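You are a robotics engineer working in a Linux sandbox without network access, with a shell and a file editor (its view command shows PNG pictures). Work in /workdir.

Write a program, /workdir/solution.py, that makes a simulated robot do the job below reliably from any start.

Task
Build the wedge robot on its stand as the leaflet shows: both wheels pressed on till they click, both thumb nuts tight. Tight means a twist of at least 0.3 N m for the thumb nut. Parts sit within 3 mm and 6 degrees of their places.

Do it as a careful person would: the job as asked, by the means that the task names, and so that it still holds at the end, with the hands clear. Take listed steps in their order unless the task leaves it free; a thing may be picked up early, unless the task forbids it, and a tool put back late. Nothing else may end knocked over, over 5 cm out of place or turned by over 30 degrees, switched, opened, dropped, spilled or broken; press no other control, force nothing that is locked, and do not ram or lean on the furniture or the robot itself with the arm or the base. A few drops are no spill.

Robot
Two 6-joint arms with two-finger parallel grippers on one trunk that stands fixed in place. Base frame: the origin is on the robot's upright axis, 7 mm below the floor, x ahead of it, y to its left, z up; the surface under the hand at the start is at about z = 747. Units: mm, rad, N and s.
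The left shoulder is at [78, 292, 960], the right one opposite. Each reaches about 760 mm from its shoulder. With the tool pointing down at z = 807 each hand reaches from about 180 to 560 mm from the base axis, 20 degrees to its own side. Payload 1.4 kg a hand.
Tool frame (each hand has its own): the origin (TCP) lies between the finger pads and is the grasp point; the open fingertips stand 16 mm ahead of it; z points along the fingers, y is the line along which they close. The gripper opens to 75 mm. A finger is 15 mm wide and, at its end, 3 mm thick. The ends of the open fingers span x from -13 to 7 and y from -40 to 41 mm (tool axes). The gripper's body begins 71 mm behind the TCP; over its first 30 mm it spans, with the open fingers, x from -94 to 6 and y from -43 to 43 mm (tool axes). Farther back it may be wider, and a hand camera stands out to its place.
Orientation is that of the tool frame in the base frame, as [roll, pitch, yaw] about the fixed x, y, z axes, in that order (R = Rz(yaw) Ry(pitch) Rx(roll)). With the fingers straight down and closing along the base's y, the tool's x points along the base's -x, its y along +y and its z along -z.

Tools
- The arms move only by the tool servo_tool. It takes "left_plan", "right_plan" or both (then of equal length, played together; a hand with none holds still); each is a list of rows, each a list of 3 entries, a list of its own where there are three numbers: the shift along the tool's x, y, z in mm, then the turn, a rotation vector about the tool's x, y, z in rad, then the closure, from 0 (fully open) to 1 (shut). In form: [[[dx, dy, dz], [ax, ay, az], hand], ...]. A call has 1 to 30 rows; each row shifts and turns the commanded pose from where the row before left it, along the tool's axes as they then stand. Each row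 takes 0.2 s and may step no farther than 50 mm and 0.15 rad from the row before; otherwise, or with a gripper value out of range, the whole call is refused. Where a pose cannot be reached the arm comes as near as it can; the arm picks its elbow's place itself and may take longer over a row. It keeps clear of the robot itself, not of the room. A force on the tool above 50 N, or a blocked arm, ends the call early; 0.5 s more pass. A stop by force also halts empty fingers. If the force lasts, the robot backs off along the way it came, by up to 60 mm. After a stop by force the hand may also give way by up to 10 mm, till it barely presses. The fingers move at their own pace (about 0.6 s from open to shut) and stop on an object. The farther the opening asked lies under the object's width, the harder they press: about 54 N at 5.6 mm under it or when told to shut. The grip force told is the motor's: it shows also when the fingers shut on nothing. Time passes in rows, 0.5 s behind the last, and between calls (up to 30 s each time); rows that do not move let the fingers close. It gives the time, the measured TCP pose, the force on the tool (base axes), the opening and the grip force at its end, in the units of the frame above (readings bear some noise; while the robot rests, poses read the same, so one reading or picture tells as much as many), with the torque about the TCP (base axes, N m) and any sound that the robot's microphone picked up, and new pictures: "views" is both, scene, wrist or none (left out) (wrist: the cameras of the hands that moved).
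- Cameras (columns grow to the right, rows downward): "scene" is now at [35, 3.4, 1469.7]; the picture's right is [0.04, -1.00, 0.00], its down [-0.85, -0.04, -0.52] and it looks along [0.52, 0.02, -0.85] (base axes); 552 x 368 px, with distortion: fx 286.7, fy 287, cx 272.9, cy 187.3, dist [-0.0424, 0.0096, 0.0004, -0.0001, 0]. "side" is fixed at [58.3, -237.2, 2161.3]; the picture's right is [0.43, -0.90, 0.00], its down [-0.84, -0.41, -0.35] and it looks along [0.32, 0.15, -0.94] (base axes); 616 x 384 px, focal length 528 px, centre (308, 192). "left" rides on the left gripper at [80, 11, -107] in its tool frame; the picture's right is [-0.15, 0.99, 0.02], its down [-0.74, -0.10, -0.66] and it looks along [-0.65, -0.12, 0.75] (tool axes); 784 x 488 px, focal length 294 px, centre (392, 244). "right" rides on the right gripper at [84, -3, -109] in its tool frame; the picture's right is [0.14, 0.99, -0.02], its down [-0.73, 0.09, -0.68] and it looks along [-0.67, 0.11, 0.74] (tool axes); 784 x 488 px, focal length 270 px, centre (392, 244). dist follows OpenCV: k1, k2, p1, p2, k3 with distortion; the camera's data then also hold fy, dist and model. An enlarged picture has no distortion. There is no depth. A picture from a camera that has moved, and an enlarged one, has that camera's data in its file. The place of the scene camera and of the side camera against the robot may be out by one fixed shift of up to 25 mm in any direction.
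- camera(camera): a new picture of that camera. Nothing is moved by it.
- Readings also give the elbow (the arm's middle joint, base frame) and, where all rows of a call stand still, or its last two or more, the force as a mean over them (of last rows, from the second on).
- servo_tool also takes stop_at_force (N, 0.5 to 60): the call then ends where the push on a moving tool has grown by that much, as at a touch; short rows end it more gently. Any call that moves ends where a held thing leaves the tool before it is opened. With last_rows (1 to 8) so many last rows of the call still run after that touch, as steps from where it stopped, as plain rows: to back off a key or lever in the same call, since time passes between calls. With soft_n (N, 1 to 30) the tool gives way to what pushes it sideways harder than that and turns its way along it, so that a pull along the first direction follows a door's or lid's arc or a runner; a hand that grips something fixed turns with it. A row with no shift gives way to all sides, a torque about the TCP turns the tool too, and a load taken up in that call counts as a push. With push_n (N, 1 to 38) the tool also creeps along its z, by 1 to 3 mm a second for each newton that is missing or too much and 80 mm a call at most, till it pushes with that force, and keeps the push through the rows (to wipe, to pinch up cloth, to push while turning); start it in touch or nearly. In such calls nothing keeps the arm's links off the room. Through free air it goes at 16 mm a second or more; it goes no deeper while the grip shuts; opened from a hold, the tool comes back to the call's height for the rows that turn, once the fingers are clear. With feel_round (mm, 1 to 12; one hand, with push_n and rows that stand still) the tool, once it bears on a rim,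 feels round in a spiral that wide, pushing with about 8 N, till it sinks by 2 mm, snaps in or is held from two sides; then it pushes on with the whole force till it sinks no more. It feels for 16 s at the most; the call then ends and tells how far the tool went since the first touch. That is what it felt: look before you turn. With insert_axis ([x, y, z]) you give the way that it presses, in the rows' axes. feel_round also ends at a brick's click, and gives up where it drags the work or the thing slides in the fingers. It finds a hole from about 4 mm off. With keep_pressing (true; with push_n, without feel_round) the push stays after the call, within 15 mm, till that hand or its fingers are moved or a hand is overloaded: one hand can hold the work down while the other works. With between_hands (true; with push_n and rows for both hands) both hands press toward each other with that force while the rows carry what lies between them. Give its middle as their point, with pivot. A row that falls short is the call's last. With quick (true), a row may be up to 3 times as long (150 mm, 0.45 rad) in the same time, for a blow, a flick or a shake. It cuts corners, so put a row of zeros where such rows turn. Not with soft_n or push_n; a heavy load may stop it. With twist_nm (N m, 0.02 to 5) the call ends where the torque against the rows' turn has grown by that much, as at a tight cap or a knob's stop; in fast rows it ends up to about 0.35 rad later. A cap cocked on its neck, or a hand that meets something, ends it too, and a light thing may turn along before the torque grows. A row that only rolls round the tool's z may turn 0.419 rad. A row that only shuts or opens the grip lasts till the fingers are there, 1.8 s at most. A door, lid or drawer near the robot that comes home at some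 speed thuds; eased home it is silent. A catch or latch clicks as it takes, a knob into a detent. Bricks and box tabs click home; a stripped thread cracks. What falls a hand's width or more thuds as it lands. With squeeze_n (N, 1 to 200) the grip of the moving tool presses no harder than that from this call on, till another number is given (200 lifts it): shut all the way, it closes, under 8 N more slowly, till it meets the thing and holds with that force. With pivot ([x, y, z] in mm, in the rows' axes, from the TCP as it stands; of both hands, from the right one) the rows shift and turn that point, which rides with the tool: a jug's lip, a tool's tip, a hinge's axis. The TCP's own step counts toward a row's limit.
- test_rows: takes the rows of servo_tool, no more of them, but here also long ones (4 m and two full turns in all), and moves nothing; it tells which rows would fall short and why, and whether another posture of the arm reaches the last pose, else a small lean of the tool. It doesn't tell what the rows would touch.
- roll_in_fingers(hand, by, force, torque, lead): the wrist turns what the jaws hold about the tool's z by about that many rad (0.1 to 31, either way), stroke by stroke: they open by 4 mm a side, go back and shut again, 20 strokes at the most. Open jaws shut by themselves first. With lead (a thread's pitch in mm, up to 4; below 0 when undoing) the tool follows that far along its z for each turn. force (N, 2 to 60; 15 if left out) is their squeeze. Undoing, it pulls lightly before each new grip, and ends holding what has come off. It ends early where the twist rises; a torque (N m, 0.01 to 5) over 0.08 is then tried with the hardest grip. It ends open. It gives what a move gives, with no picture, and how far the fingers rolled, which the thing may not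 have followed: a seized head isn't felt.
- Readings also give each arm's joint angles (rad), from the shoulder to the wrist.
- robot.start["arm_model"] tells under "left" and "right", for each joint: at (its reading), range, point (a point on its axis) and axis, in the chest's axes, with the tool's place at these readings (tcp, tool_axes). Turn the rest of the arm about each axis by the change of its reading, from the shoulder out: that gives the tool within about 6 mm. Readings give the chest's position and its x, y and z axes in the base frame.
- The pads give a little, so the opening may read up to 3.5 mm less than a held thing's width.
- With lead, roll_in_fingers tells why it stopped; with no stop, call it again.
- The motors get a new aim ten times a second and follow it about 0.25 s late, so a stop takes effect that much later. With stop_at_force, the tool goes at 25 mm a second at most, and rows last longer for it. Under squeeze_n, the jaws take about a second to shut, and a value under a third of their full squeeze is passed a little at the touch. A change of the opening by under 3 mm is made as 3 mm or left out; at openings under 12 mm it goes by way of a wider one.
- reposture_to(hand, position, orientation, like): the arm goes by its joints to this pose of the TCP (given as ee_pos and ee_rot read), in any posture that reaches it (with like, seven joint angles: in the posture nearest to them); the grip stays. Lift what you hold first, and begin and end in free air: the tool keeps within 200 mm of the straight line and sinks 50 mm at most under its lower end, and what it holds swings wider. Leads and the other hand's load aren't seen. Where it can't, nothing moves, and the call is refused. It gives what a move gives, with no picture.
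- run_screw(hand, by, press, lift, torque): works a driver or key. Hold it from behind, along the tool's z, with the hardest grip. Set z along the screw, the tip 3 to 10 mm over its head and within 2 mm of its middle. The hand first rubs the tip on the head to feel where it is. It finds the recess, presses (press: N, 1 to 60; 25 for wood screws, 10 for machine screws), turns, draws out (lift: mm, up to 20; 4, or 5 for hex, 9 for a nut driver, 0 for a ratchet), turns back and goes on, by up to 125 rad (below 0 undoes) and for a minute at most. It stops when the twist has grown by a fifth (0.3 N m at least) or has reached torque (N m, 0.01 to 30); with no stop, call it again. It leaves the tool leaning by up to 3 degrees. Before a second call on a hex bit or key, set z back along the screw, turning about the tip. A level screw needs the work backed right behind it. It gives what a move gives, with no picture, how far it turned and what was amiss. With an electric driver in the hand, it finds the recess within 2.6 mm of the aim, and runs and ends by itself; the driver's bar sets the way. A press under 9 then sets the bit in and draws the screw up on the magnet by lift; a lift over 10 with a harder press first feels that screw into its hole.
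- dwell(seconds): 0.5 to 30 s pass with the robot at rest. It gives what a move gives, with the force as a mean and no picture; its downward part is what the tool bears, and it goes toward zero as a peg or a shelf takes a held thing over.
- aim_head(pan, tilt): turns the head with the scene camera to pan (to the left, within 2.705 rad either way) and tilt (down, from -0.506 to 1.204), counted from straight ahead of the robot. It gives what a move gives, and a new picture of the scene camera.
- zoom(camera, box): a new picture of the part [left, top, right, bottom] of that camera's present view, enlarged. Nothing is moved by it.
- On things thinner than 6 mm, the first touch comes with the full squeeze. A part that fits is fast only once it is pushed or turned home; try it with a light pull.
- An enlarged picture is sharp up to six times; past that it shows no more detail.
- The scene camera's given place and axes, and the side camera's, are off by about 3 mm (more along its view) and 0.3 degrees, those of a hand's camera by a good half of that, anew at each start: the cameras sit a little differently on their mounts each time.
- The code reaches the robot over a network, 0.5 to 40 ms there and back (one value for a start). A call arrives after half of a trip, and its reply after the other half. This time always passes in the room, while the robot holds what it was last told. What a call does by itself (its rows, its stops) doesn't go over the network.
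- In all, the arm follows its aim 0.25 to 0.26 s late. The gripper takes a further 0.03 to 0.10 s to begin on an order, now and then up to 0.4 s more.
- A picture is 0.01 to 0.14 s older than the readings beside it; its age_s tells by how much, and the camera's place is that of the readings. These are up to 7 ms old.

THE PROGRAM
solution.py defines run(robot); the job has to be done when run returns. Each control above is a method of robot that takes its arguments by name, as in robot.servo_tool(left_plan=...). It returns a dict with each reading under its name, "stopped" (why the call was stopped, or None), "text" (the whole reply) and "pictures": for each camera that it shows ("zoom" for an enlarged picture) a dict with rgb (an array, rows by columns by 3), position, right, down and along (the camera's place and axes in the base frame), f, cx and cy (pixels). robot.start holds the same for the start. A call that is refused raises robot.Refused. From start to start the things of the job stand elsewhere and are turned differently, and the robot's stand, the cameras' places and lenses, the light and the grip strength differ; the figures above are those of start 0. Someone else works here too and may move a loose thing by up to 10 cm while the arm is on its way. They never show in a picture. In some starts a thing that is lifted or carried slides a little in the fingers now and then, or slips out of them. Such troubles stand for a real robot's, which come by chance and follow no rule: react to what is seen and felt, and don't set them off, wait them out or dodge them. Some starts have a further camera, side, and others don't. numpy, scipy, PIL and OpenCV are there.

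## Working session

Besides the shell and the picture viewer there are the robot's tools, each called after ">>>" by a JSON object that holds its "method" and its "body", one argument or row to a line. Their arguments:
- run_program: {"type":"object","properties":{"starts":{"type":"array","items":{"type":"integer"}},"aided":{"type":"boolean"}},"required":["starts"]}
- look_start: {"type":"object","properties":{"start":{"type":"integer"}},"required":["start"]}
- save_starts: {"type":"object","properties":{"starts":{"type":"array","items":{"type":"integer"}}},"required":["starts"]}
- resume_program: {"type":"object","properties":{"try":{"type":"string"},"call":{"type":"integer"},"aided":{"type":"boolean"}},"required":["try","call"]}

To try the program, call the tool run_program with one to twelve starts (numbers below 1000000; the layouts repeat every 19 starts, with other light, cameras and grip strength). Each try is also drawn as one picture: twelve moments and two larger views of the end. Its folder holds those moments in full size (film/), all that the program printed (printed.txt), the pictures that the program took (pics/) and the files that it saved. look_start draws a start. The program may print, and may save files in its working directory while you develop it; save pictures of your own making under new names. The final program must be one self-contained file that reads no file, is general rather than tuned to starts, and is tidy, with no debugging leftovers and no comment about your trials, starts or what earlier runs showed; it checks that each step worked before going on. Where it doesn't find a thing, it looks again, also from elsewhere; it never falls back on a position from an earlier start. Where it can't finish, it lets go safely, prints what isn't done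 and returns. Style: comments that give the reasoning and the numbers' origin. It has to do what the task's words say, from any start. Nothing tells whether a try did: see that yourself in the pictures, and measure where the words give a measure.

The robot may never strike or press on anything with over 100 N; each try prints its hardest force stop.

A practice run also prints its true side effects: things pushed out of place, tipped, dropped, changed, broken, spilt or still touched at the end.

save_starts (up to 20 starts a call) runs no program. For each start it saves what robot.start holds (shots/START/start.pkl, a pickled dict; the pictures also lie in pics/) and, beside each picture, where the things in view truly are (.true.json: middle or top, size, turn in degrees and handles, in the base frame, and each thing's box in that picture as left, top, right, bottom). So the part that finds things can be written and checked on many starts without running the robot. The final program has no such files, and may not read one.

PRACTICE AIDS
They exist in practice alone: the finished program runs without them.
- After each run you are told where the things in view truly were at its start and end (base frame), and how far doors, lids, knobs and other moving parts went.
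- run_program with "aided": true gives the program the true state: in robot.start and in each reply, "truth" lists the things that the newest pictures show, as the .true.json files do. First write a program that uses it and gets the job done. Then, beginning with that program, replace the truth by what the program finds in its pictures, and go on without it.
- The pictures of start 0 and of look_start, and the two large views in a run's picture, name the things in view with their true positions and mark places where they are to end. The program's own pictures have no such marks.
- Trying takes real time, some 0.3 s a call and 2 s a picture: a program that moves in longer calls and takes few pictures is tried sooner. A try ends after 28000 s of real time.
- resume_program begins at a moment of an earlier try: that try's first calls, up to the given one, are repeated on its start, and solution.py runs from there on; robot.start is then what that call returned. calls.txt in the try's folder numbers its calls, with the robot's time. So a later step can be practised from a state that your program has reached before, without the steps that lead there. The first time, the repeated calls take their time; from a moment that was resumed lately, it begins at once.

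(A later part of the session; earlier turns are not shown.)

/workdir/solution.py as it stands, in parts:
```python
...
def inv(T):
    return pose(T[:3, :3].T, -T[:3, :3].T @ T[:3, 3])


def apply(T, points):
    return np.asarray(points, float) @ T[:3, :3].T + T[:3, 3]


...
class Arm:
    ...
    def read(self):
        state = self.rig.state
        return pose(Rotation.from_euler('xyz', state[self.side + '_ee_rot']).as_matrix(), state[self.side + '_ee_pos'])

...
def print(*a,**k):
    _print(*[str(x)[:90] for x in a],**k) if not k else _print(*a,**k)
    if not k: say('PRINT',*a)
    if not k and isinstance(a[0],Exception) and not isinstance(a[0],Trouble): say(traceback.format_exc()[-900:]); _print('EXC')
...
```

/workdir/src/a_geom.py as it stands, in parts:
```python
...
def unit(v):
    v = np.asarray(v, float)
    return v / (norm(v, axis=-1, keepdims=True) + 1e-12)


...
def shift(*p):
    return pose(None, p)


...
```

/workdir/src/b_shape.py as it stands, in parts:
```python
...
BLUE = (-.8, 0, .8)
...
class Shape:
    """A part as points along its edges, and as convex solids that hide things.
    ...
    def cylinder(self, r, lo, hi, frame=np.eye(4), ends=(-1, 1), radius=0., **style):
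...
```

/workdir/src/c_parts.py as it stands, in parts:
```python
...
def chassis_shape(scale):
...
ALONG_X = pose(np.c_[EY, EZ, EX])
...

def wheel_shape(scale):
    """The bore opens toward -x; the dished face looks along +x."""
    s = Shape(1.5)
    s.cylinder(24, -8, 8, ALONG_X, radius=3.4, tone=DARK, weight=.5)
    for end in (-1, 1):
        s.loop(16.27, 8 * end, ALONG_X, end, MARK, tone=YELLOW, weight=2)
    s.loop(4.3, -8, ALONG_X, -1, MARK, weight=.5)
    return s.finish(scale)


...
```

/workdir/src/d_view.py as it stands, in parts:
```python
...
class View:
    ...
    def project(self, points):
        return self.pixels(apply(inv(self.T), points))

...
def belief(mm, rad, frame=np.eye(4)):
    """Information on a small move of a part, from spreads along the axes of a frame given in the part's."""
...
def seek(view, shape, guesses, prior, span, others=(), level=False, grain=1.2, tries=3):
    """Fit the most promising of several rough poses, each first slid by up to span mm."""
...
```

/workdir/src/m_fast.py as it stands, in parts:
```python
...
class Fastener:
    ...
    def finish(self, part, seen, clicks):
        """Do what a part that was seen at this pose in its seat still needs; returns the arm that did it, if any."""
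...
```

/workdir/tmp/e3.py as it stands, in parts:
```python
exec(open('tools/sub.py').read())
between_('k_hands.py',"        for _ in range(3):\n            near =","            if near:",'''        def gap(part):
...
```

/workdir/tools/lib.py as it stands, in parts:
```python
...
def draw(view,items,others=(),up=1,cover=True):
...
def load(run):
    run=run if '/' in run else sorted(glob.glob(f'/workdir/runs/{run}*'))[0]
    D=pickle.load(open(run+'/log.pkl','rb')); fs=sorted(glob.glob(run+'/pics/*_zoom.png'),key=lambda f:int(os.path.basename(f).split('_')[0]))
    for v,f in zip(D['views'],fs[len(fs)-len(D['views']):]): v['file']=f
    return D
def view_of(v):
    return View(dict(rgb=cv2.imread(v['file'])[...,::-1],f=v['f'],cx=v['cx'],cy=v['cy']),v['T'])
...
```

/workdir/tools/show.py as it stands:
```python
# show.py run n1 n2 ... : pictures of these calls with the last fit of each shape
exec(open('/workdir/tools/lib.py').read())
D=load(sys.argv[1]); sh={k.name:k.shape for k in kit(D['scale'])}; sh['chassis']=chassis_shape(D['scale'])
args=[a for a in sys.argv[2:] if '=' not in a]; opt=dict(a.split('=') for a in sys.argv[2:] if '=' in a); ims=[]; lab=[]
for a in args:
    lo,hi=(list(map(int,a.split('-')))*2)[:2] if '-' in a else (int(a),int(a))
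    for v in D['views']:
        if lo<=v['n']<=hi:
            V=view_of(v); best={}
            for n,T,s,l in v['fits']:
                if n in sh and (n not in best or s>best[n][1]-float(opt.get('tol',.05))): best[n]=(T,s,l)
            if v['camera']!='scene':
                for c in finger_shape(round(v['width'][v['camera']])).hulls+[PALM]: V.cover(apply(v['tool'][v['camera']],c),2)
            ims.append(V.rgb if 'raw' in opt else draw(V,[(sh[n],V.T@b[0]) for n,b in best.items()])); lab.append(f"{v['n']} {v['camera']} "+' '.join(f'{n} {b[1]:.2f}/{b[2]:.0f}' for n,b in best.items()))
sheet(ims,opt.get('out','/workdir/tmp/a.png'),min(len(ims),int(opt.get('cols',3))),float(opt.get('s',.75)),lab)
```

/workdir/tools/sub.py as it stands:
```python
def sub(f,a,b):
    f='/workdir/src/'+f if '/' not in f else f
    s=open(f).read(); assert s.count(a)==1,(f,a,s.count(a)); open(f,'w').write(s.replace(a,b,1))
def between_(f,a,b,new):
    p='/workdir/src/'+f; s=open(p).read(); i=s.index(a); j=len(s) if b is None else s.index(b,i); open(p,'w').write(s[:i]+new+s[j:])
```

```bash
cd /workdir; cat tools/log.sh; for r in 1 10; do echo == $r; grep -E "play|gauge.*wheel|PRINT|mount|wheel@" runs/030_start$r/dev.txt | cut -c1-150 | head -64; done
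```

```text
#!/bin/bash
# log.sh run from to [width]
awk -v a=${2:-0} -v b=${3:-9999} '{ if (match($0,/^\[[0-9]+\]/)) n=substr($0,2,RLENGTH-2)+0; if (n>=a && n<=b) print }' /workdir/runs/$1/dev.txt | sed 's/  */ /g; s/\[ /[/g; s/\. / /g; s/, / /g' | cut -c1-${4:-170}
== 1
[52] add wheel@[ 251. -289.  765.]
[53] add wheel@[350.  45. 765.]
[83] mount ed motor t=231
[123] mount ed motor t=328
[123] next_move wheel@[350.  45. 762.] right cost 1.8 w 45 open 67 lean 5 last False to [ 448. -295.  765.]
[125] check True wheel@[348.  45. 765.] faced True whee 0.98/224
[140] next_move wheel@[ 450. -295.  764.] right cost 2.8 w 45 open 67 lean -0 last True to [454. -78. 775.]
[143] check True wheel@[ 452. -295.  765.] faced True whee 0.99/230
[150] gauge [24.6 -4.2  8.7 -0.6  0.1 -0.2] whee 0.99/220 chas 0.82/1123 F[-0.  0.  0.] wheel[461, -36, 786] y-17 t90 chassis[401, -124, 784] y-105 t0
[152] gauge [14.9 -2.2 -1.   0.   0.1 -0.1] whee 0.95/202 chas 0.79/1160 F[ 1.  1. -0.] wheel[457, -45, 776] y-16 t90 chassis[401, -124, 784] y-105 t0
[153] play [-0.1  0.4 -0.6] moto 0.69/207
[156] gauge [ 1.8  1.6 -1.2  0.2  1.6  0.3] whee 0.99/87 chas 0.80/1262 F[2. 2. 0.] wheel[451, -57, 777] y-9 t91 chassis[401, -124, 784] y-105 t0
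[158] gauge [ 1.2  0.2  1.4  0.1 -0.7  0.3] whee 0.99/88 chas 0.83/1278 F[ 3.  3. -1.] wheel[452, -59, 780] y-22 t89 chassis[402, -124, 784] y-105 t0
[175] mount ed wheel t=456
[175] next_move wheel@[ 251. -291.  764.] right cost 6.1 w 45 open 67 lean -15 last True to [ 410. -221.  775.]
[177] check True wheel@[ 249. -289.  768.] faced True whee 0.99/208
[183] gauge [23.6  1.3  3.4  0.2 -0.1  0.4] whee 1.00/199 chas 0.84/1152 F[-0.  0. -1.] wheel[409, -228, 780] y-15 t89 chassis[402, -123, 784] y-104 t
[185] gauge [17.1 -0.1 -1.7 -0.3  0.  -0.2] whee 0.99/190 chas 0.84/1164 F[ 1.  0. -0.] wheel[410, -221, 775] y-16 t90 chassis[402, -123, 784] y-104 t
[186] play [-0.1  0.  -0.8] moto 0.73/198
[189] gauge [10.7 -1.3 -1.  -0.6 -0.4 -0.4] whee 0.96/184 chas 0.84/1231 F[-1. -2. -1.] wheel[410, -215, 776] y-17 t89 chassis[402, -123, 784] y-104 t
[192] gauge [14.1 -0.5  1.  -0.1  0.   0.5] whee 0.98/187 chas 0.84/1190 F[-0. -0.  0.] wheel[410, -218, 778] y-15 t90 chassis[402, -123, 784] y-104 t
[193] play [-0.7  0.  -1.3] moto 0.77/199
[196] gauge [11.3  0.2 -0.7 -0.1 -0.3 -0.6] whee 0.97/181 chas 0.83/1218 F[-1. -3. -1.] wheel[412, -215, 776] y-17 t89 chassis[402, -123, 784] y-104 t
[199] gauge [14.7  0.   0.3 -0.  -0.   0.2] whee 0.94/195 chas 0.83/1177 F[-0.  0. -0.] wheel[410, -219, 778] y-15 t89 chassis[402, -123, 784] y-104 t
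[200] play [-0.6  0.  -1.1] moto 0.76/198
[203] gauge [11.3 -1.1 -1.  -0.3 -0.3 -0.4] whee 0.99/179 chas 0.83/1223 F[-1. -4.  0.] wheel[411, -215, 776] y-17 t89 chassis[402, -123, 784] y-104 t
[206] gauge [13.5 -0.8  0.1  0.  -0.   0.2] whee 0.98/186 chas 0.84/1198 F[ 0.  0. -0.] wheel[410, -217, 777] y-15 t89 chassis[402, -123, 784] y-104 t
[207] play [-0.7  0.  -1.2] moto 0.75/199
[210] gauge [11.2 -1.1 -0.8 -0.4 -0.3 -0.1] whee 0.98/181 chas 0.82/1224 F[-2. -4.  0.] wheel[411, -214, 776] y-16 t89 chassis[402, -123, 784] y-104 t
[213] gauge [14.  -1.5  0.8 -0.1  0.2  0.4] whee 0.97/189 chas 0.82/1198 F[-1. -0. -0.] wheel[409, -218, 778] y-15 t90 chassis[402, -123, 784] y-104 t
[214] play [-0.6  0.1 -1.2] moto 0.76/198
[217] gauge [11.2 -0.3 -0.8 -0.2 -0.3 -0.2] whee 0.99/181 chas 0.82/1216 F[-0. -3.  1.] wheel[412, -215, 776] y-16 t89 chassis[402, -123, 784] y-104 t
[220] gauge [14.8  0.8 -0.2  0.2 -0.1  0.3] whee 0.93/195 chas 0.81/1173 F[-0.  0. -0.] wheel[411, -219, 777] y-15 t89 chassis[402, -123, 784] y-104 t
[221] play [-0.6  0.1 -0.7] moto 0.74/198
[224] gauge [11.2 -1.3 -0.8 -0.4 -0.3 -0.3] whee 0.98/181 chas 0.82/1232 F[-1. -4.  0.] wheel[411, -214, 776] y-16 t89 chassis[402, -123, 784] y-104 t
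[225] PRINT the wheel does not find its seat
[239] mount ed motor t=685
[239] next_move wheel@[ 251. -289.  766.] right cost 6.1 w 45 open 67 lean -15 last True to [ 410. -220.  775.]
[242] check True wheel@[ 251. -289.  768.] faced True whee 0.99/210
[248] gauge [24.1  0.5  3.2  0.2  0.2  0.3] whee 1.00/199 chas 0.82/1104 F[ 1. -0.  0.] wheel[409, -227, 780] y-15 t90 chassis[402, -123, 784] y-104 t
[250] gauge [16.6  0.1 -0.7 -0.1  0.3 -0.2] whee 1.00/186 chas 0.81/1164 F[ 0. -0. -0.] wheel[410, -220, 777] y-15 t90 chassis[402, -123, 784] y-104 t
[251] play [-0.5  0.1 -0.6] moto 0.72/198
[254] gauge [11.  -0.9 -0.2 -0.2 -0.7 -0.2] whee 0.98/181 chas 0.82/1235 F[-1. -2.  0.] wheel[411, -214, 777] y-17 t89 chassis[402, -123, 784] y-104 t
[257] gauge [15.  -1.2 -0.1 -0.2  0.   0.3] whee 0.94/198 chas 0.82/1180 F[-1.  1. -0.] wheel[409, -218, 777] y-15 t90 chassis[402, -123, 784] y-104 t
[258] play [-0.6  0.1 -0.6] moto 0.74/204
[261] gauge [11.3  0.  -1.2 -0.2 -0.3 -0.4] whee 0.98/181 chas 0.84/1209 F[-1. -3. -1.] wheel[412, -215, 776] y-16 t89 chassis[402, -123, 784] y-104 t
[264] gauge [14.5 -0.1 -0.1 -0.1  0.   0.1] whee 0.93/195 chas 0.83/1179 F[ 0.  0. -0.] wheel[411, -218, 777] y-15 t90 chassis[402, -123, 784] y-104 t
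[265] play [-0.6  0.  -1.3] moto 0.74/199
[268] gauge [11.3 -1.8 -1.2 -0.5 -0.5 -0.3] whee 0.99/183 chas 0.83/1226 F[-1. -4. -0.] wheel[410, -214, 776] y-17 t89 chassis[402, -123, 784] y-104 t
[271] gauge [13.6 -1.4  1.2 -0.1 -0.   0.5] whee 0.95/189 chas 0.81/1229 F[-0.  0. -0.] wheel[410, -217, 778] y-15 t89 chassis[402, -123, 784] y-104 t
[272] play [-0.6  0.1 -0.9] moto 0.76/204
[275] gauge [11.2  1.6 -1.   0.1 -0.1 -0.4] whee 0.98/180 chas 0.81/1204 F[-1. -3. -1.] wheel[414, -215, 776] y-16 t89 chassis[402, -123, 784] y-104 t
[278] gauge [15.4 -0.2 -0.1  0.   0.3  0.1] whee 0.98/199 chas 0.81/1172 F[-0. -0.  0.] wheel[410, -219, 777] y-14 t90 chassis[402, -123, 784] y-104 t
[279] play [-0.6  0.  -1. ] moto 0.76/198
[282] gauge [1.7 1.2 2.3 0.5 1.2 0.5] whee 0.99/94 chas 0.81/1355 F[-0. -0. -1.] wheel[415, -205, 779] y-12 t91 chassis[402, -123, 784] y-104 t0
[284] gauge [0.3 0.1 0.5 0.  0.3 0.1] whee 0.99/90 chas 0.85/1337 F[-1. -2. -1.] wheel[414, -204, 778] y-15 t89 chassis[402, -123, 784] y-104 t0
[301] mount ed wheel t=936
[339] mount ed receiver t=1022
[363] mount ed battery t=1087
[409] mount ed ramp t=1197
[446] mount ed plate t=1316
[612] STOP servo_tool stopped in row 5 (right hand): the torque grew by the amount asked; the commanded pose is now the measured one
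[612]    TEXT stopped in row 5 (right hand): the torque grew by the amount asked; the commanded pose is now the measured one
[624] mount ed nut t=1760
== 10
[53] add wheel@[317. 217. 784.]
[54] add wheel@[ 289. -156.  784.]
[79] mount ed motor t=213
[104] mount ed motor t=287
[104] next_move wheel@[318. 218. 781.] left cost 4.8 w 47 open 69 lean -10 last True to [439. 110. 794.]
[108] check True wheel@[315. 217. 784.] faced True whee 1.00/212
[114] gauge [28.2  0.6  3.8 -0.3  0.   0.5] whee 1.00/203 chas 0.86/903 F[ 0. -1. -1.] wheel[452, 132, 795] y-4 t90 chassis[412, 28, 798] y-94 t0
[116] gauge [18.2  0.8 -3.2  0.5  0.   0.1] whee 1.00/191 chas 0.84/1019 F[-1.  1. -0.] wheel[451, 122, 789] y-5 t90 chassis[412, 28, 798] y-94 t0
[117] play [ 1.   0.  -5.4] moto 0.70/198
[120] gauge [12.1  4.1  1.8  0.4 -0.3  1.1] whee 0.96/159 chas 0.78/1121 F[-0.  1. -0.] wheel[449, 114, 789] y-6 t90 chassis[412, 27, 798] y-95 t0
[123] gauge [14.6 -1.   2.7 -0.4  0.3 -0.2] whee 0.98/188 chas 0.80/1088 F[ 0.  0. -0.] wheel[454, 117, 794] y-5 t90 chassis[412, 27, 798] y-95 t0
[124] play [0.6 0.5 0.7] moto 0.71/198
[127] gauge [11.8  0.6 -0.8  0.4 -0.2  0.3] whee 0.99/185 chas 0.81/1094 F[1. 3. 1.] wheel[456, 113, 791] y-7 t90 chassis[412, 27, 798] y-95 t0
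[130] gauge [14.4 -0.6  1.6 -0.1  0.2 -0.1] whee 0.99/191 chas 0.83/1089 F[ 0.  0. -0.] wheel[454, 117, 794] y-6 t90 chassis[412, 27, 798] y-95 t0
[131] play [ 0.6  0.1 -1. ] moto 0.64/199
[134] gauge [11.6  2.8 -1.8  0.6 -0.2  0.5] whee 0.98/182 chas 0.81/1120 F[ 1.  3. -0.] wheel[452, 113, 789] y-7 t89 chassis[412, 27, 798] y-95 t0
[137] gauge [15.   2.  -2.5  0.3  0.2 -0.2] whee 0.97/188 chas 0.83/1069 F[-1.  0. -0.] wheel[452, 117, 789] y-6 t90 chassis[412, 27, 798] y-95 t0
[138] play [ 1.3  0.5 -4.3] moto 0.73/198
[141] gauge [12.4 -0.4  0.7  0.  -0.4  0.6] whee 0.98/177 chas 0.81/1065 F[-0.  4. -1.] wheel[456, 113, 789] y-7 t89 chassis[412, 27, 798] y-95 t0
[144] gauge [14.4 -0.4  0.9  0.1  0.3 -0.1] whee 0.98/188 chas 0.86/1088 F[-1.  0. -0.] wheel[454, 116, 793] y-5 t90 chassis[412, 27, 798] y-95 t0
[145] play [ 1.2  0.3 -4.6] moto 0.73/198
[148] gauge [12.2  1.6  0.5  0.5 -0.5  0.4] whee 0.99/177 chas 0.79/1102 F[-0.  4. -1.] wheel[453, 113, 788] y-8 t89 chassis[412, 27, 798] y-95 t0
[151] gauge [13.4  0.9  0.7 -0.1  0.3 -0.3] whee 0.98/187 chas 0.81/1102 F[-1. -0.  0.] wheel[453, 115, 792] y-4 t90 chassis[412, 27, 798] y-95 t0
[152] play [ 0.6 -0.1  0.7] moto 0.72/198
[155] gauge [11.6  0.4  0.3  0.3  0.   0.6] whee 0.96/186 chas 0.80/1116 F[ 0.  4. -0.] wheel[454, 113, 792] y-6 t90 chassis[412, 27, 798] y-95 t0
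[156] PRINT the wheel does not find its seat
[170] mount ed motor t=531
[170] next_move wheel@[317. 215. 784.] left cost 4.6 w 47 open 69 lean -10 last True to [444. 106. 796.]
[173] check True wheel@[316. 217. 785.] faced True whee 0.99/214
[180] gauge [25.1 -4.3  7.6 -0.7  0.4 -0.5] whee 0.99/203 chas 0.82/948 F[-0.  0. -0.] wheel[459, 126, 799] y-5 t90 chassis[412, 27, 798] y-95 t0
[182] gauge [17.3 -1.  -1.   0.2 -0.2 -0. ] whee 0.99/188 chas 0.83/1032 F[ 0.  0. -0.] wheel[455, 119, 791] y-7 t90 chassis[412, 27, 798] y-95 t0
[183] play [ 0.3  0.1 -0.6] moto 0.64/199
[186] gauge [ 3.3 -0.1  2.3  0.1  0.6 -0.3] whee 0.97/117 chas 0.85/1166 F[-0. -0. -0.] wheel[453, 105, 795] y-3 t90 chassis[412, 27, 798] y-95 t0
[188] gauge [0.4 0.3 0.5 0.1 0.3 0.2] whee 0.97/88 chas 0.84/1150 F[ 1.  3. -1.] wheel[452, 103, 792] y-7 t90 chassis[412, 27, 798] y-95 t0
[205] mount ed wheel t=635
[207] visit wheel@[ 289. -155.  781.] left [ 325. -126.  812.]
[208] check False wheel@[ 288. -159.  789.] faced True whee 0.90/283
[208] next_move wheel@[ 288. -159.  789.] left cost 5.3 w 47 open 69 lean -0 last True to [431. -50. 795.]
[211] check True wheel@[ 288. -160.  791.] faced True whee 0.98/226
[218] gauge [26.4 -0.7  4.4 -0.3  0.4  0.1] whee 1.00/218 chas 0.86/808 F[-1.  1. -0.] wheel[434, -81, 797] y-6 t90 chassis[412, 27, 798] y-95 t0
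[220] gauge [15.8 -0.3 -0.3 -0.5 -0.   0. ] whee 0.98/202 chas 0.88/987 F[ 1. -1. -0.] wheel[437, -70, 792] y-7 t89 chassis[412, 27, 798] y-95 t0
[221] play [ 0.2  0.1 -1.2] moto 0.81/214
[224] gauge [10.9 -0.2 -2.   0.3 -0.4 -0.7] whee 0.99/112 chas 0.86/996 F[ 1. -2. -1.] wheel[439, -65, 790] y-8 t89 chassis[412, 27, 798] y-95 t0
[227] gauge [15.2 -1.7 -3.2 -0.1  0.2 -0.3] whee 0.87/193 chas 0.85/980 F[ 0. -0. -0.] wheel[437, -69, 789] y-6 t89 chassis[413, 27, 798] y-95 t0
[228] play [-0.3  0.1  0.5] moto 0.78/213
[231] gauge [ 1.3 -0.7 -1.7 -0.6  0.5  0.1] whee 0.99/81 chas 0.88/1166 F[ 1. -1. -1.] wheel[440, -54, 793] y-4 t90 chassis[413, 28, 798] y-94 t0
[233] gauge [ 1.   0.8  2.4 -0.1 -0.5  0.1] whee 0.99/87 chas 0.85/1166 F[-1. -1. -1.] wheel[441, -53, 795] y-6 t89 chassis[413, 28, 798] y-94 t0
[251] mount ed wheel t=774
[288] mount ed receiver t=862
[296] PRINT the left arm was stopped: stopped in row 5 (left hand): the held thing left the tool; the commanded pose is now the measured one
[322] mount ed battery t=928
[359] mount ed ramp t=1015
[391] mount ed plate t=1096
[576] STOP servo_tool stopped in row 5 (left hand): the torque grew by the amount asked; the commanded pose is now the measured one
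[576]    TEXT stopped in row 5 (left hand): the torque grew by the amount asked; the commanded pose is now the measured one
[589] mount ed nut t=1601
[787] STOP servo_tool stopped in row 5 (left hand): the torque grew by the amount asked; the commanded pose is now the measured one
[787]    TEXT stopped in row 5 (left hand): the torque grew by the amount asked; the commanded pose is now the measured one
[795] mount ed nut t=2086
[820] PRINT The wedge robot is built.
```

```bash
cd /workdir && cat tools/stirs.py; python3 tools/stirs.py '02[58]' | cut -c1-260 | head -50; python3 tools/stirs.py '030' | cut -c1-260| head -30
```

```text
# stirs.py prefix: for each insertion the lateral offsets of the failed stirs
import re,glob,sys,pickle,numpy as np,collections
A=collections.defaultdict(list); E={'whee':12,'moto':8,'rece':7,'batt':7,'ramp':27,'plat':15,'nut':11}
for f in sorted(glob.glob(f'/workdir/runs/{sys.argv[1]}*/dev.txt')):
    L=pickle.load(open(f[:-7]+'log.pkl','rb')); s=L['scale']; L=L['log']; cur=None
    for l in open(f):
        if 'take True' in l: cur=[]
        m=re.match(r'\[(\d+)\] gauge \[(.*?)\] (\w+)',l)
        if m and cur is not None and m[3] in E:
            n=int(m[1])-1
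            while L[n]['name']=='zoom': n-=1
            rows=lambda e:len(e['args'].get('left_plan') or e['args'].get('right_plan') or [])
            if rows(L[n])<30 or (rows(L[n-1])<30 and 'peck' not in l): continue
            v=np.array(m[2].split(),float); k=m[3]; ax=0 if k=='whee' else 2
            if v[ax]<E[k]*s-2.5: A[k].append(cur); cur=None
            else: cur.append('%.0f,%.0f'%tuple(np.delete(v[:3],ax)))
for k in A: print(k,dict(collections.Counter(len(c)+1 for c in A[k])),' | '.join(' '.join(c) for c in A[k] if c))
moto {1: 32} 
whee {1: 27, 4: 1, 3: 2, 2: 3} -1,-2 0,3 -1,-2 | -1,0 1,-2 | -0,0 | -0,-4 | -0,-2 | 1,-4 -1,-1
rece {1: 10, 2: 2} 1,-4 | 0,3
batt {2: 2, 1: 10} -1,-2 | -0,1
ramp {1: 9, 3: 1, 2: 2} -1,0 0,1 | -2,1 | 2,1
plat {1: 9, 2: 3, 3: 1} 2,-0 | 0,-1 | 1,-0 0,-1 | -0,0
nut {1: 15, 2: 8, 3: 1} 2,0 | 1,0 | 1,-0 | 2,-0 | 3,0 | 0,-1 | 3,0 | 3,-0 | 0,-1 -0,-2
moto {1: 8} 
whee {1: 5, 5: 1, 2: 1, 3: 1} -1,-0 0,-1 -2,-1 2,-1 | -0,-2 | -2,-2 -2,-1
rece {1: 4} 
batt {1: 2, 3: 1, 2: 1} -2,0 1,-0 | -2,3
ramp {2: 1, 1: 3} -0,3
plat {2: 2, 1: 2} 1,-1 | 2,0
nut {1: 6, 2: 2} 1,-1 | 2,1
```

```bash
cd /workdir && cat > tmp/t3.py <<'EOF'
exec(open('/workdir/tools/lib.py').read())
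for run,a,b,sg in (('030_start1',183,285,1),('030_start10',114,190,-1)):
    D=pickle.load(open(f'runs/{run}/log.pkl','rb')); s=D['scale']; first=None; print(run,s)
    for v in D['views']:
        if a<=v['n']<=b:
            B={}
            for nm,T,su,l in v['fits']:
                if su>B.get(nm,(0,))[0]: B[nm]=(su,T)
            if 'chassis' in B and 'wheel' in B:
                C,W=B['chassis'][1],B['wheel'][1]; seat=s*np.array([80.5*sg,34,15])
                Cw=v['T']@C
                if first is None: first=Cw
                bore=apply(W,(-8*s,0,0))
                print(v['n'],'seen',(apply(inv(C),bore)-seat+[8*s*sg,0,0]).round(1),'drift',(apply(inv(first)@Cw,seat)-seat).round(1),end='  |  ' )
                if v['n']%2: print()
    print()
EOF
python3 tmp/t3.py; grep -l peck dev/*.py runs/*/solution.py | head
```

```text
030_start1 0.9437794059707422
183 seen [23.6  1.2  3.4] drift [-0. -0. -0.]  |  
185 seen [17.1 -0.1 -1.7] drift [-0.8 -0.3  0.5]  |  
189 seen [10.6 -1.2 -0.8] drift [-2.5 -0.8  0.9]  |  
192 seen [14.1 -0.6  1. ] drift [-1.  -0.6  0.7]  |  196 seen [10.6  1.2 -1.1] drift [-3.3 -1.1  0.9]  |  199 seen [14.7  0.   0.3] drift [-1.3 -0.3  0.6]  |  
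203 seen [10.7 -0.7 -1.4] drift [-3.5 -0.8  0.8]  |  
206 seen [13.5 -0.8  0.1] drift [-1.  -0.2  0.5]  |  210 seen [10.6 -0.3 -1.1] drift [-3.3 -0.8  0.7]  |  213 seen [14.  -1.6  0.8] drift [-1.6 -0.2  0.5]  |  
217 seen [10.6  0.7 -1.2] drift [-3.5 -0.8  0.8]  |  
220 seen [14.8  0.8 -0.2] drift [-1.5 -0.3  0.5]  |  224 seen [10.5 -0.5 -0.7] drift [-3.7 -0.7  1. ]  |  248 seen [24.1  0.5  3.3] drift [-1.3 -0.3  0.1]  |  250 seen [16.6  0.2 -0.7] drift [-2.2 -0.5  0.8]  |  254 seen [10.6 -0.8  0.1] drift [-3.2 -0.9  0.7]  |  257 seen [15.  -1.3 -0.1] drift [-1.   0.   0.6]  |  
261 seen [10.6  0.8 -1.4] drift [-3.7 -1.   0.8]  |  
264 seen [14.5 -0.1 -0.1] drift [-2.  -0.6  0.7]  |  268 seen [10.6 -1.5 -1.7] drift [-3.9 -0.7  0.9]  |  271 seen [13.6 -1.5  1.2] drift [-1.8 -0.1  0.7]  |  
275 seen [10.6  2.8 -0.9] drift [-4.1 -0.8  0.6]  |  
278 seen [15.4 -0.2 -0.1] drift [-2.  -0.3  0.5]  |  282 seen [1.1 0.7 2.5] drift [-3.3 -0.8  0.4]  |  284 seen [0.3 0.1 0.6] drift [-3.6 -0.9  0.5]  |  
030_start10 0.9796163139071252
114 seen [-28.2  -0.6   3.8] drift [ 0. -0. -0.]  |  116 seen [-18.2  -0.8  -3.2] drift [ 0.  -0.1  0.8]  |  120 seen [-11.1  -3.9  -2.6] drift [3.8 1.9 1. ]  |  123 seen [-14.6   0.9   2.7] drift [2.3 2.1 0.3]  |  
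127 seen [-11.2   2.8  -1.1] drift [4.5 1.9 0.9]  |  
130 seen [-14.4   0.6   1.7] drift [2.7 1.8 0.7]  |  134 seen [-11.   -1.   -2.9] drift [4.5 1.9 0.8]  |  137 seen [-15.   -2.   -2.5] drift [1.9 2.3 0.5]  |  
141 seen [-11.1   3.2  -2.7] drift [4.7 1.7 0.8]  |  
144 seen [-14.4   0.4   1. ] drift [2.6 2.1 0.6]  |  148 seen [-11.   -0.4  -4.1] drift [4.6 1.8 1. ]  |  151 seen [-13.4  -0.9   0.8] drift [1.5 2.7 0.6]  |  
155 seen [-11.    0.8   0.7] drift [4.6 2.  0.7]  |  
180 seen [-25.1   4.2   7.7] drift [ 2.1  2.2 -0. ]  |  182 seen [-17.3   1.   -1. ] drift [2.9 2.4 0.2]  |  186 seen [-3.   0.2  2.8] drift [3.5 1.8 0.8]  |  188 seen [-0.4 -0.3  0.6] drift [4.3 1.8 1.4]  |  
```

```bash
cd /workdir && cat > tmp/t4.py <<'EOF'
import pickle
D=pickle.load(open('runs/030_start10/log.pkl','rb'))
for n in (104,114,117,120,124,131,138,145,152,183):
    print(n,[(t['centre'],t['tilt'],t['foot_top_z']) for t in D['log'][n-1]['truth'] or [] if 'motor' in t['name'] and t['centre'][1]>30])
EOF
python3 tmp/t4.py; python3 tools/show.py /workdir/runs/030_start10 117,124,145,152 cols=2 s=.8 | tail -5
```

```text
104 [([448.0, 77.0, 792.0], 90, [781.0, 803.0])]
114 [([448.0, 77.0, 792.0], 90, [781.0, 803.0])]
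117 [([448.0, 77.0, 792.0], 90, [781.0, 803.0])]
120 [([450.0, 75.0, 793.0], 88, [781.0, 805.0])]
124 [([450.0, 75.0, 793.0], 88, [781.0, 805.0])]
131 [([450.0, 75.0, 792.0], 90, [781.0, 803.0])]
138 [([450.0, 75.0, 793.0], 88, [781.0, 805.0])]
145 [([450.0, 75.0, 793.0], 89, [781.0, 804.0])]
152 [([450.0, 74.0, 793.0], 88, [781.0, 805.0])]
183 [([450.0, 75.0, 792.0], 90, [781.0, 803.0])]Traceback (most recent call last):
  File "/workdir/tools/show.py", line 6, in <module>
    lo,hi=(list(map(int,a.split('-')))*2)[:2] if '-' in a else (int(a),int(a))
                                                                ~~~^^^
ValueError: invalid literal for int() with base 10: '117,124,145,152'
```

View /workdir/tmp/a.png

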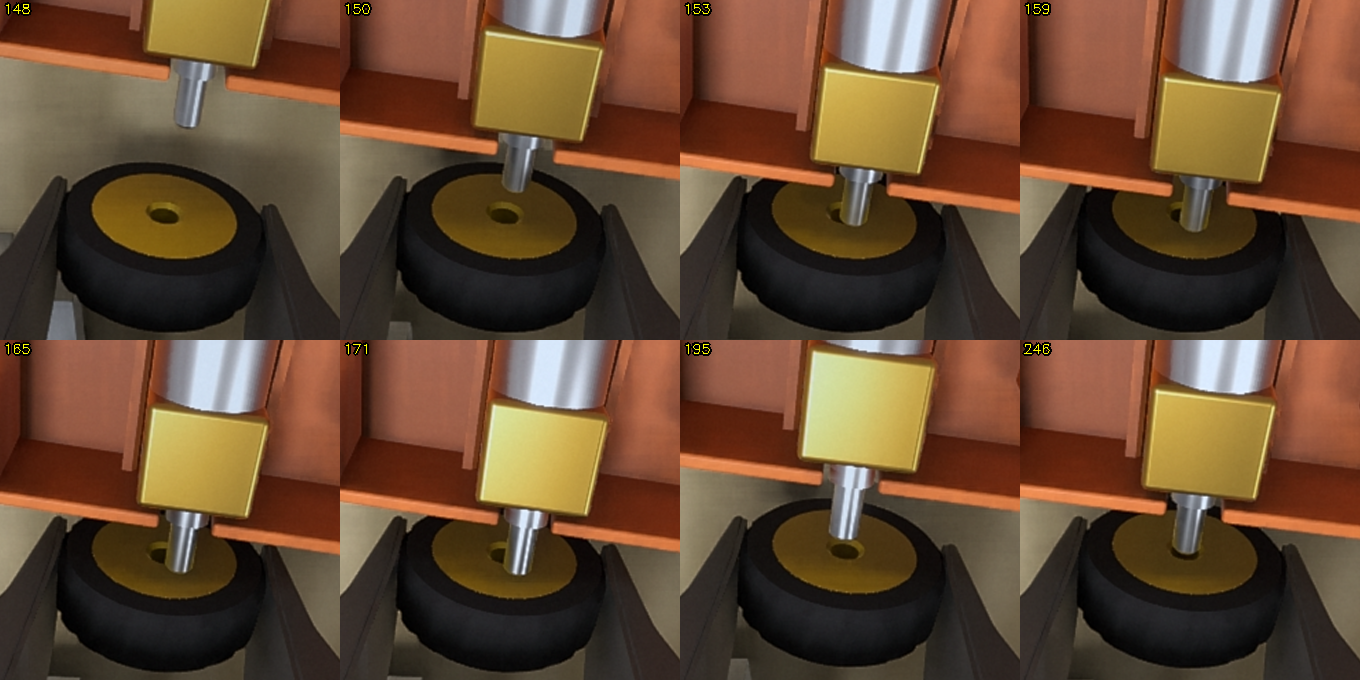

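```bash
cd /workdir && python3 tools/show.py /workdir/runs/030_start10 117 124 cols=2 s=.9 | tail -5
```

```text
(no output)
```

View /workdir/tmp/a.png

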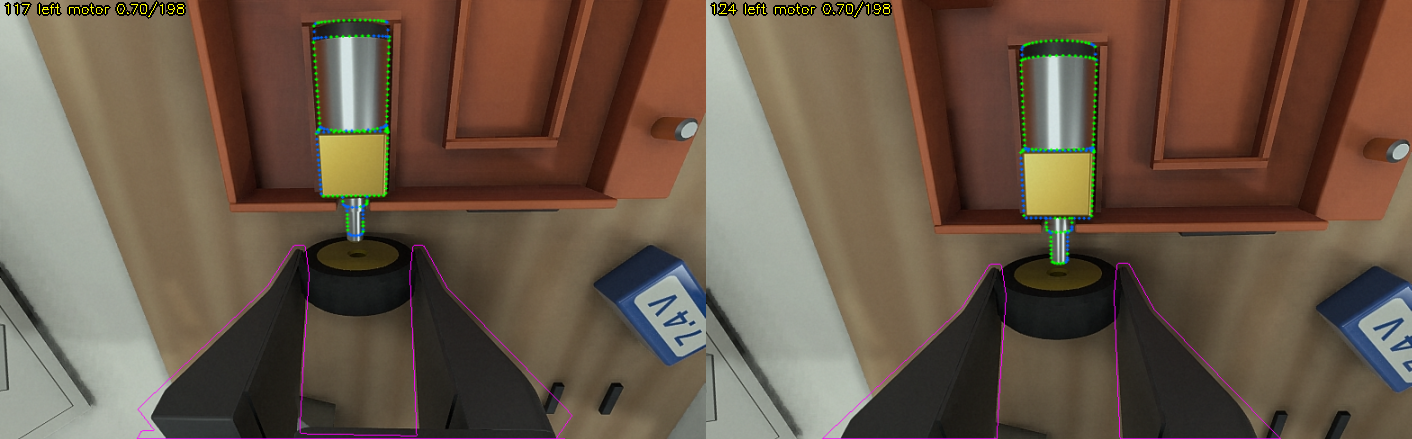

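```bash
cd /workdir && sed -n '/^def view_of/,/^def [a-u]/p;/^def load/,/^def [a-u]/p' tools/lib.py | head -24; sed -n '/def cylinder/,/^$/p;/def finish/,/^$/p' src/b_shape.py; sed -n '/^class Edges/,/^class Fit/p' src/d_view.py
```

```text
def load(run):
    run=run if '/' in run else sorted(glob.glob(f'/workdir/runs/{run}*'))[0]
    D=pickle.load(open(run+'/log.pkl','rb')); fs=sorted(glob.glob(run+'/pics/*_zoom.png'),key=lambda f:int(os.path.basename(f).split('_')[0]))
    for v,f in zip(D['views'],fs[len(fs)-len(D['views']):]): v['file']=f
    return D
def view_of(v):
def view_of(v):
    return View(dict(rgb=cv2.imread(v['file'])[...,::-1],f=v['f'],cx=v['cx'],cy=v['cy']),v['T'])
    return View(dict(rgb=cv2.imread(v['file'])[...,::-1],f=v['f'],cx=v['cx'],cy=v['cy']),v['T'])
class FakeRobot:
class FakeRobot:
    class Refused(Exception): pass
    class Refused(Exception): pass
    def __init__(s,n): s.start=pickle.load(open(f'/workdir/shots/{n}/start.pkl','rb'))
    def __init__(s,n): s.start=pickle.load(open(f'/workdir/shots/{n}/start.pkl','rb'))
def plane_img(V,T,xr,yr,res,grid=10,gain=1.):
def plane_img(V,T,xr,yr,res,grid=10,gain=1.):
    def cylinder(self, r, lo, hi, frame=np.eye(4), ends=(-1, 1), radius=0., **style):
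        axis = frame[:3, 2]
        a, b = apply(frame, [(0, 0, lo + radius), (0, 0, hi - radius)])
        for sense in (1, -1):
            self.line(a, b, axis, axis, sense * axis, ROUND, radius=r, **style)
        for end in ends:
            self.loop(r, hi if end > 0 else lo, frame, end, CORNER, radius=radius, **style)
        self.drum(r, lo, hi, frame, .12 + .42 * radius)

    def finish(self, scale=1.):
        self.table = np.concatenate(self.rows) if self.rows else np.zeros((0, 7, 3))
        self.at, self.along, self.face1, self.face2, self.out, self.tone = self.table[:, :6].transpose(1, 0, 2)
        self.kind, self.radius, self.weight = self.table[:, 6].T
        self.at *= scale
        self.radius *= scale
        self.solids = [planes * (1, 1, 1, scale) for planes in self.solids]
        self.hulls = [corners * scale for corners in self.hulls]
        self.corners = np.vstack(self.hulls)
        self.middle = (self.corners.min(0) + self.corners.max(0)) / 2
        self.reach = norm(self.corners - self.middle, axis=1).max()
        return self

class Edges:
    """Where a part's edges would lie in a view, with the part at pose T."""

    def __init__(self, view, shape, T, others=()):
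        self.view = view
        eye = view.T[:3, 3]
        at, along, out, tone, weight, index = shape.seen_from(apply(inv(T), eye))
        to_camera = inv(view.T) @ T
        local = apply(to_camera, at)
        keep = view.shows(view.pixels(local)) & (local[:, 2] > 20)
        for other, place in others:
            back = inv(place)
            keep[keep] = ~other.hides(apply(back @ T, at[keep]), apply(back, eye))
        self.share = weight[keep].sum() / max(weight.sum(), 1e-9)
        self.at, self.tone, self.index, local = at[keep], tone[keep], index[keep], local[keep]
        R = to_camera[:3, :3]
        self.pixel = view.pixels(local)
        self.zoom = view.f / local[:, 2]
        run = (view.pixels(local + .01 * along[keep] @ R.T) - self.pixel) * 100
        self.run = unit(run)
        normal = self.run[:, ::-1] * (1, -1)
        outward = rowdot(view.pixels(local + .01 * out[keep] @ R.T) - self.pixel, normal)
        self.normal = normal * np.where(outward < 0, -1, 1)[:, None]
        # An edge that points at the eye crowds its points together; they then count less.
        self.spacing = norm(run, axis=1) * shape.step
        self.weight = weight[keep] * np.minimum(1, norm(run, axis=1) / self.zoom) * shape.step
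        pull = np.c_[self.normal, -rowdot(self.normal, local[:, :2]) / local[:, 2]] * self.zoom[:, None] @ R
        self.slope = np.c_[pull, np.cross(self.at, pull)]

    def search(self, span, keep=4):
        """The strongest steps of colour within span pixels across each point: offsets and strengths."""
        stride = 1. if span < 14 else 2.
        image = self.view.blurred(.8 * stride)
        count = int(np.ceil(span / stride)) + 2
        offsets = np.arange(-count, count + 1) * stride
        grid = self.pixel[:, None] + offsets[None, :, None] * self.normal[:, None]
        aside = (self.run * np.clip(self.spacing / 5, .5, 2)[:, None])[:, None]
        profile = np.mean([cv2.remap(image, (grid + k * aside).astype(np.float32), None, cv2.INTER_LINEAR,
                                     borderMode=cv2.BORDER_REPLICATE) for k in (-2, -1, 0, 1, 2)], axis=0)
        fall = profile[:, :-2] - profile[:, 2:]
        size = norm(fall, axis=2)
        toned = rowdot(fall, self.tone[:, None])
        strength = np.where(self.tone.any(1)[:, None], np.minimum(size, 2.5 * toned), size)
        before, mid, after = strength[:, :-2], strength[:, 1:-1], strength[:, 2:]
        contrast = mid / (profile[:, 2:-2].max(2) + 30)
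        # 4 % is what grain and wood figure reach; from 20 % on an edge is beyond doubt.
        score = np.where((mid >= before) & (mid > after), np.clip((contrast - .04) / .16, 0, 1.5), 0)
        place = offsets[2:-2] + stride * .5 * (after - before) / np.maximum(2 * mid - before - after, 1e-6)
        best = np.argsort(-score, axis=1)[:, :keep]
        score = np.take_along_axis(score, best, 1)
        mid = np.take_along_axis(mid, best, 1) * (score > 0)
        place = np.where(score > 0, np.take_along_axis(place, best, 1), 1e3)
        # Sharpening puts a faint echo some three pixels beside each strong edge.
        beside = np.abs(place[:, :, None] - place[:, None]) < 5 * stride
        echo = (beside & (mid[:, :, None] < .3 * mid[:, None])).any(2)
        return np.where(echo, 1e3, place), np.sqrt(np.minimum(score, 1)) * ~echo


class Fit:
```

```bash
cd /workdir && cat > tmp/e4.py <<'EOF'
exec(open('tools/sub.py').read())
sub('c_parts.py','def wheel_shape(scale):','''def shaft_shape(scale):
    """A motor's shaft, up to its tip, as it shows against a wheel's yellow hub."""
    s = Shape(.75)
    s.cylinder(3, -8, 0, ALONG_X, ends=(1,), radius=.6, tone=BLUE, weight=3)
    return s.finish(scale)


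def wheel_shape(scale):''')
EOF
grep -q shaft_shape src/c_parts.py || python3 tmp/e4.py
cat > tmp/t5.py <<'EOF'
exec(open('/workdir/tools/lib.py').read())
ims=[]
for run in sorted(glob.glob('runs/030_*')+glob.glob('runs/028_*')):
    D=load('/workdir/'+run); s=D['scale']; S=shaft_shape(s); out=[]
    for v in D['views']:
        B={}
        for nm,T,su,l in v['fits']:
            if su>B.get(nm,(0,))[0]: B[nm]=(su,T)
        if 'chassis' in B and 'wheel' in B and v['camera']!='scene' and v['width'][v['camera']]<50:
            C,W=v['T']@B['chassis'][1],v['T']@B['wheel'][1]; b=apply(inv(C)@W,(-8*s,0,0)); sg=np.sign(b[0]); seen=b-s*np.array([72.5*sg,34,15])
            if not 9<seen[0]*sg<12.3: continue
            V=view_of(v); G=W@shift(-8*s,0,0)
            F=seek(V,S,[G@shift(*(W[2,:3]*z)) for z in (0,)],belief((.1,4,4),.06),7,[(chassis_shape(s),C)],grain=.4)
            ray=F.T[:3,3]-V.T[:3,3]; o=apply(inv(G),V.T[:3,3]); r=ray@G[:3,:3]; m=o-r*o[0]/r[0]
            tip=apply(inv(C)@G,m)-s*np.array([72.5*sg,34,15])
            out.append(f"{v['n']}:bore{seen[1:].round(1)} tip{tip[1:].round(1)} {F.support:.2f} a{abs(unit(r)[0]):.2f}")
            im=draw(V,[(S,F.T)],up=2,cover=False); u,w=(V.project(G[:3,3])*2).astype(int); c=im[max(0,w-110):w+70,max(0,u-90):u+90]; ims.append(cv2.resize(c,(180,180)))
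    print(run,' | '.join(out).replace('  ',' '))
while len(ims)%8: ims.append(ims[0]*0)
cv2.imwrite('tmp/a.png',np.vstack([np.hstack(ims[i:i+8]) for i in range(0,len(ims),8)])[...,::-1])
EOF
python3 tmp/t5.py
```

```text
runs/028_start0 250:bore[-0. 0.] tip[0.7 1.6] 0.66 a0.39
runs/028_start1 153:bore[1.4 0.8] tip[-2.2 2.5] 0.57 a0.57 | 159:bore[ 1.3 -2.2] tip[-2.4 1.7] 0.55 a0.58 | 165:bore[2.4 1.7] tip[-2.3 5.5] 0.51 a0.58 | 171:bore[2.4 3.3] tip[-1.9 8.1] 0.50 a0.58 | 198:bore[ 2.5 -1.1] tip[0.3 4.7] 0.61 a0.58 | 204:bore[ 1.1 -2.1] tip[-2.7 1.9] 0.64 a0.58 | 210:bore[ 2.7 -0.3] tip[0.3 2.8] 0.50 a0.57 | 216:bore[3. 2.6] tip[-2.1 5.7] 0.53 a0.57 | 243:bore[ 0.4 -4.1] tip[-1.9 1.3] 0.51 a0.59 | 280:bore[-0.1 -1.6] tip[ 1.1 -2.3] 0.60 a0.22
runs/028_start10 
runs/028_start11 
runs/028_start12 
runs/028_start13 
runs/028_start14 
runs/028_start15 159:bore[-0.1 -4.3] tip[-1.8 -1.1] 0.50 a0.55 | 165:bore[ 1.3 -1.1] tip[0. 7.5] 0.51 a0.56
runs/030_start1 189:bore[-1.2 -0.8] tip[ 1.4 -0.9] 0.57 a0.31 | 196:bore[ 1.2 -1.1] tip[ 1.2 -0.7] 0.57 a0.31 | 203:bore[-0.7 -1.4] tip[ 1.2 -0.9] 0.61 a0.31 | 210:bore[-0.3 -1.1] tip[ 1.2 -0.5] 0.66 a0.31 | 217:bore[ 0.7 -1.2] tip[ 1.3 -0.3] 0.57 a0.31 | 224:bore[-0.5 -0.7] tip[ 1.2 -0.2] 0.66 a0.31 | 254:bore[-0.8 0.1] tip[1.3 0. ] 0.54 a0.31 | 261:bore[ 0.8 -1.4] tip[ 1.3 -0.9] 0.57 a0.31 | 268:bore[-1.5 -1.7] tip[ 1.3 -0.8] 0.56 a0.31 | 275:bore[ 2.8 -0.9] tip[ 1. -0.4] 0.57 a0.31
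runs/030_start10 120:bore[-3.9 -2.6] tip[ 1.7 -0.2] 0.60 a0.37 | 127:bore[ 2.8 -1.1] tip[-0.4 -1.9] 0.53 a0.37 | 134:bore[-1. -2.9] tip[0.9 1.5] 0.60 a0.38 | 141:bore[ 3.2 -2.7] tip[-0.2 0.3] 0.61 a0.38 | 148:bore[-0.4 -4.1] tip[1.1 1.7] 0.60 a0.38 | 155:bore[0.8 0.7] tip[1. 2.9] 0.56 a0.37 | 224:bore[ 0.6 -2.2] tip[ 1.3 -0.4] 0.42 a0.54
runs/030_start16 168:bore[-1.9 -2.4] tip[ 2.8 -0.8] 0.64 a0.42 | 175:bore[-0.5 -0.6] tip[2. 0.4] 0.57 a0.42
runs/030_start17 
```

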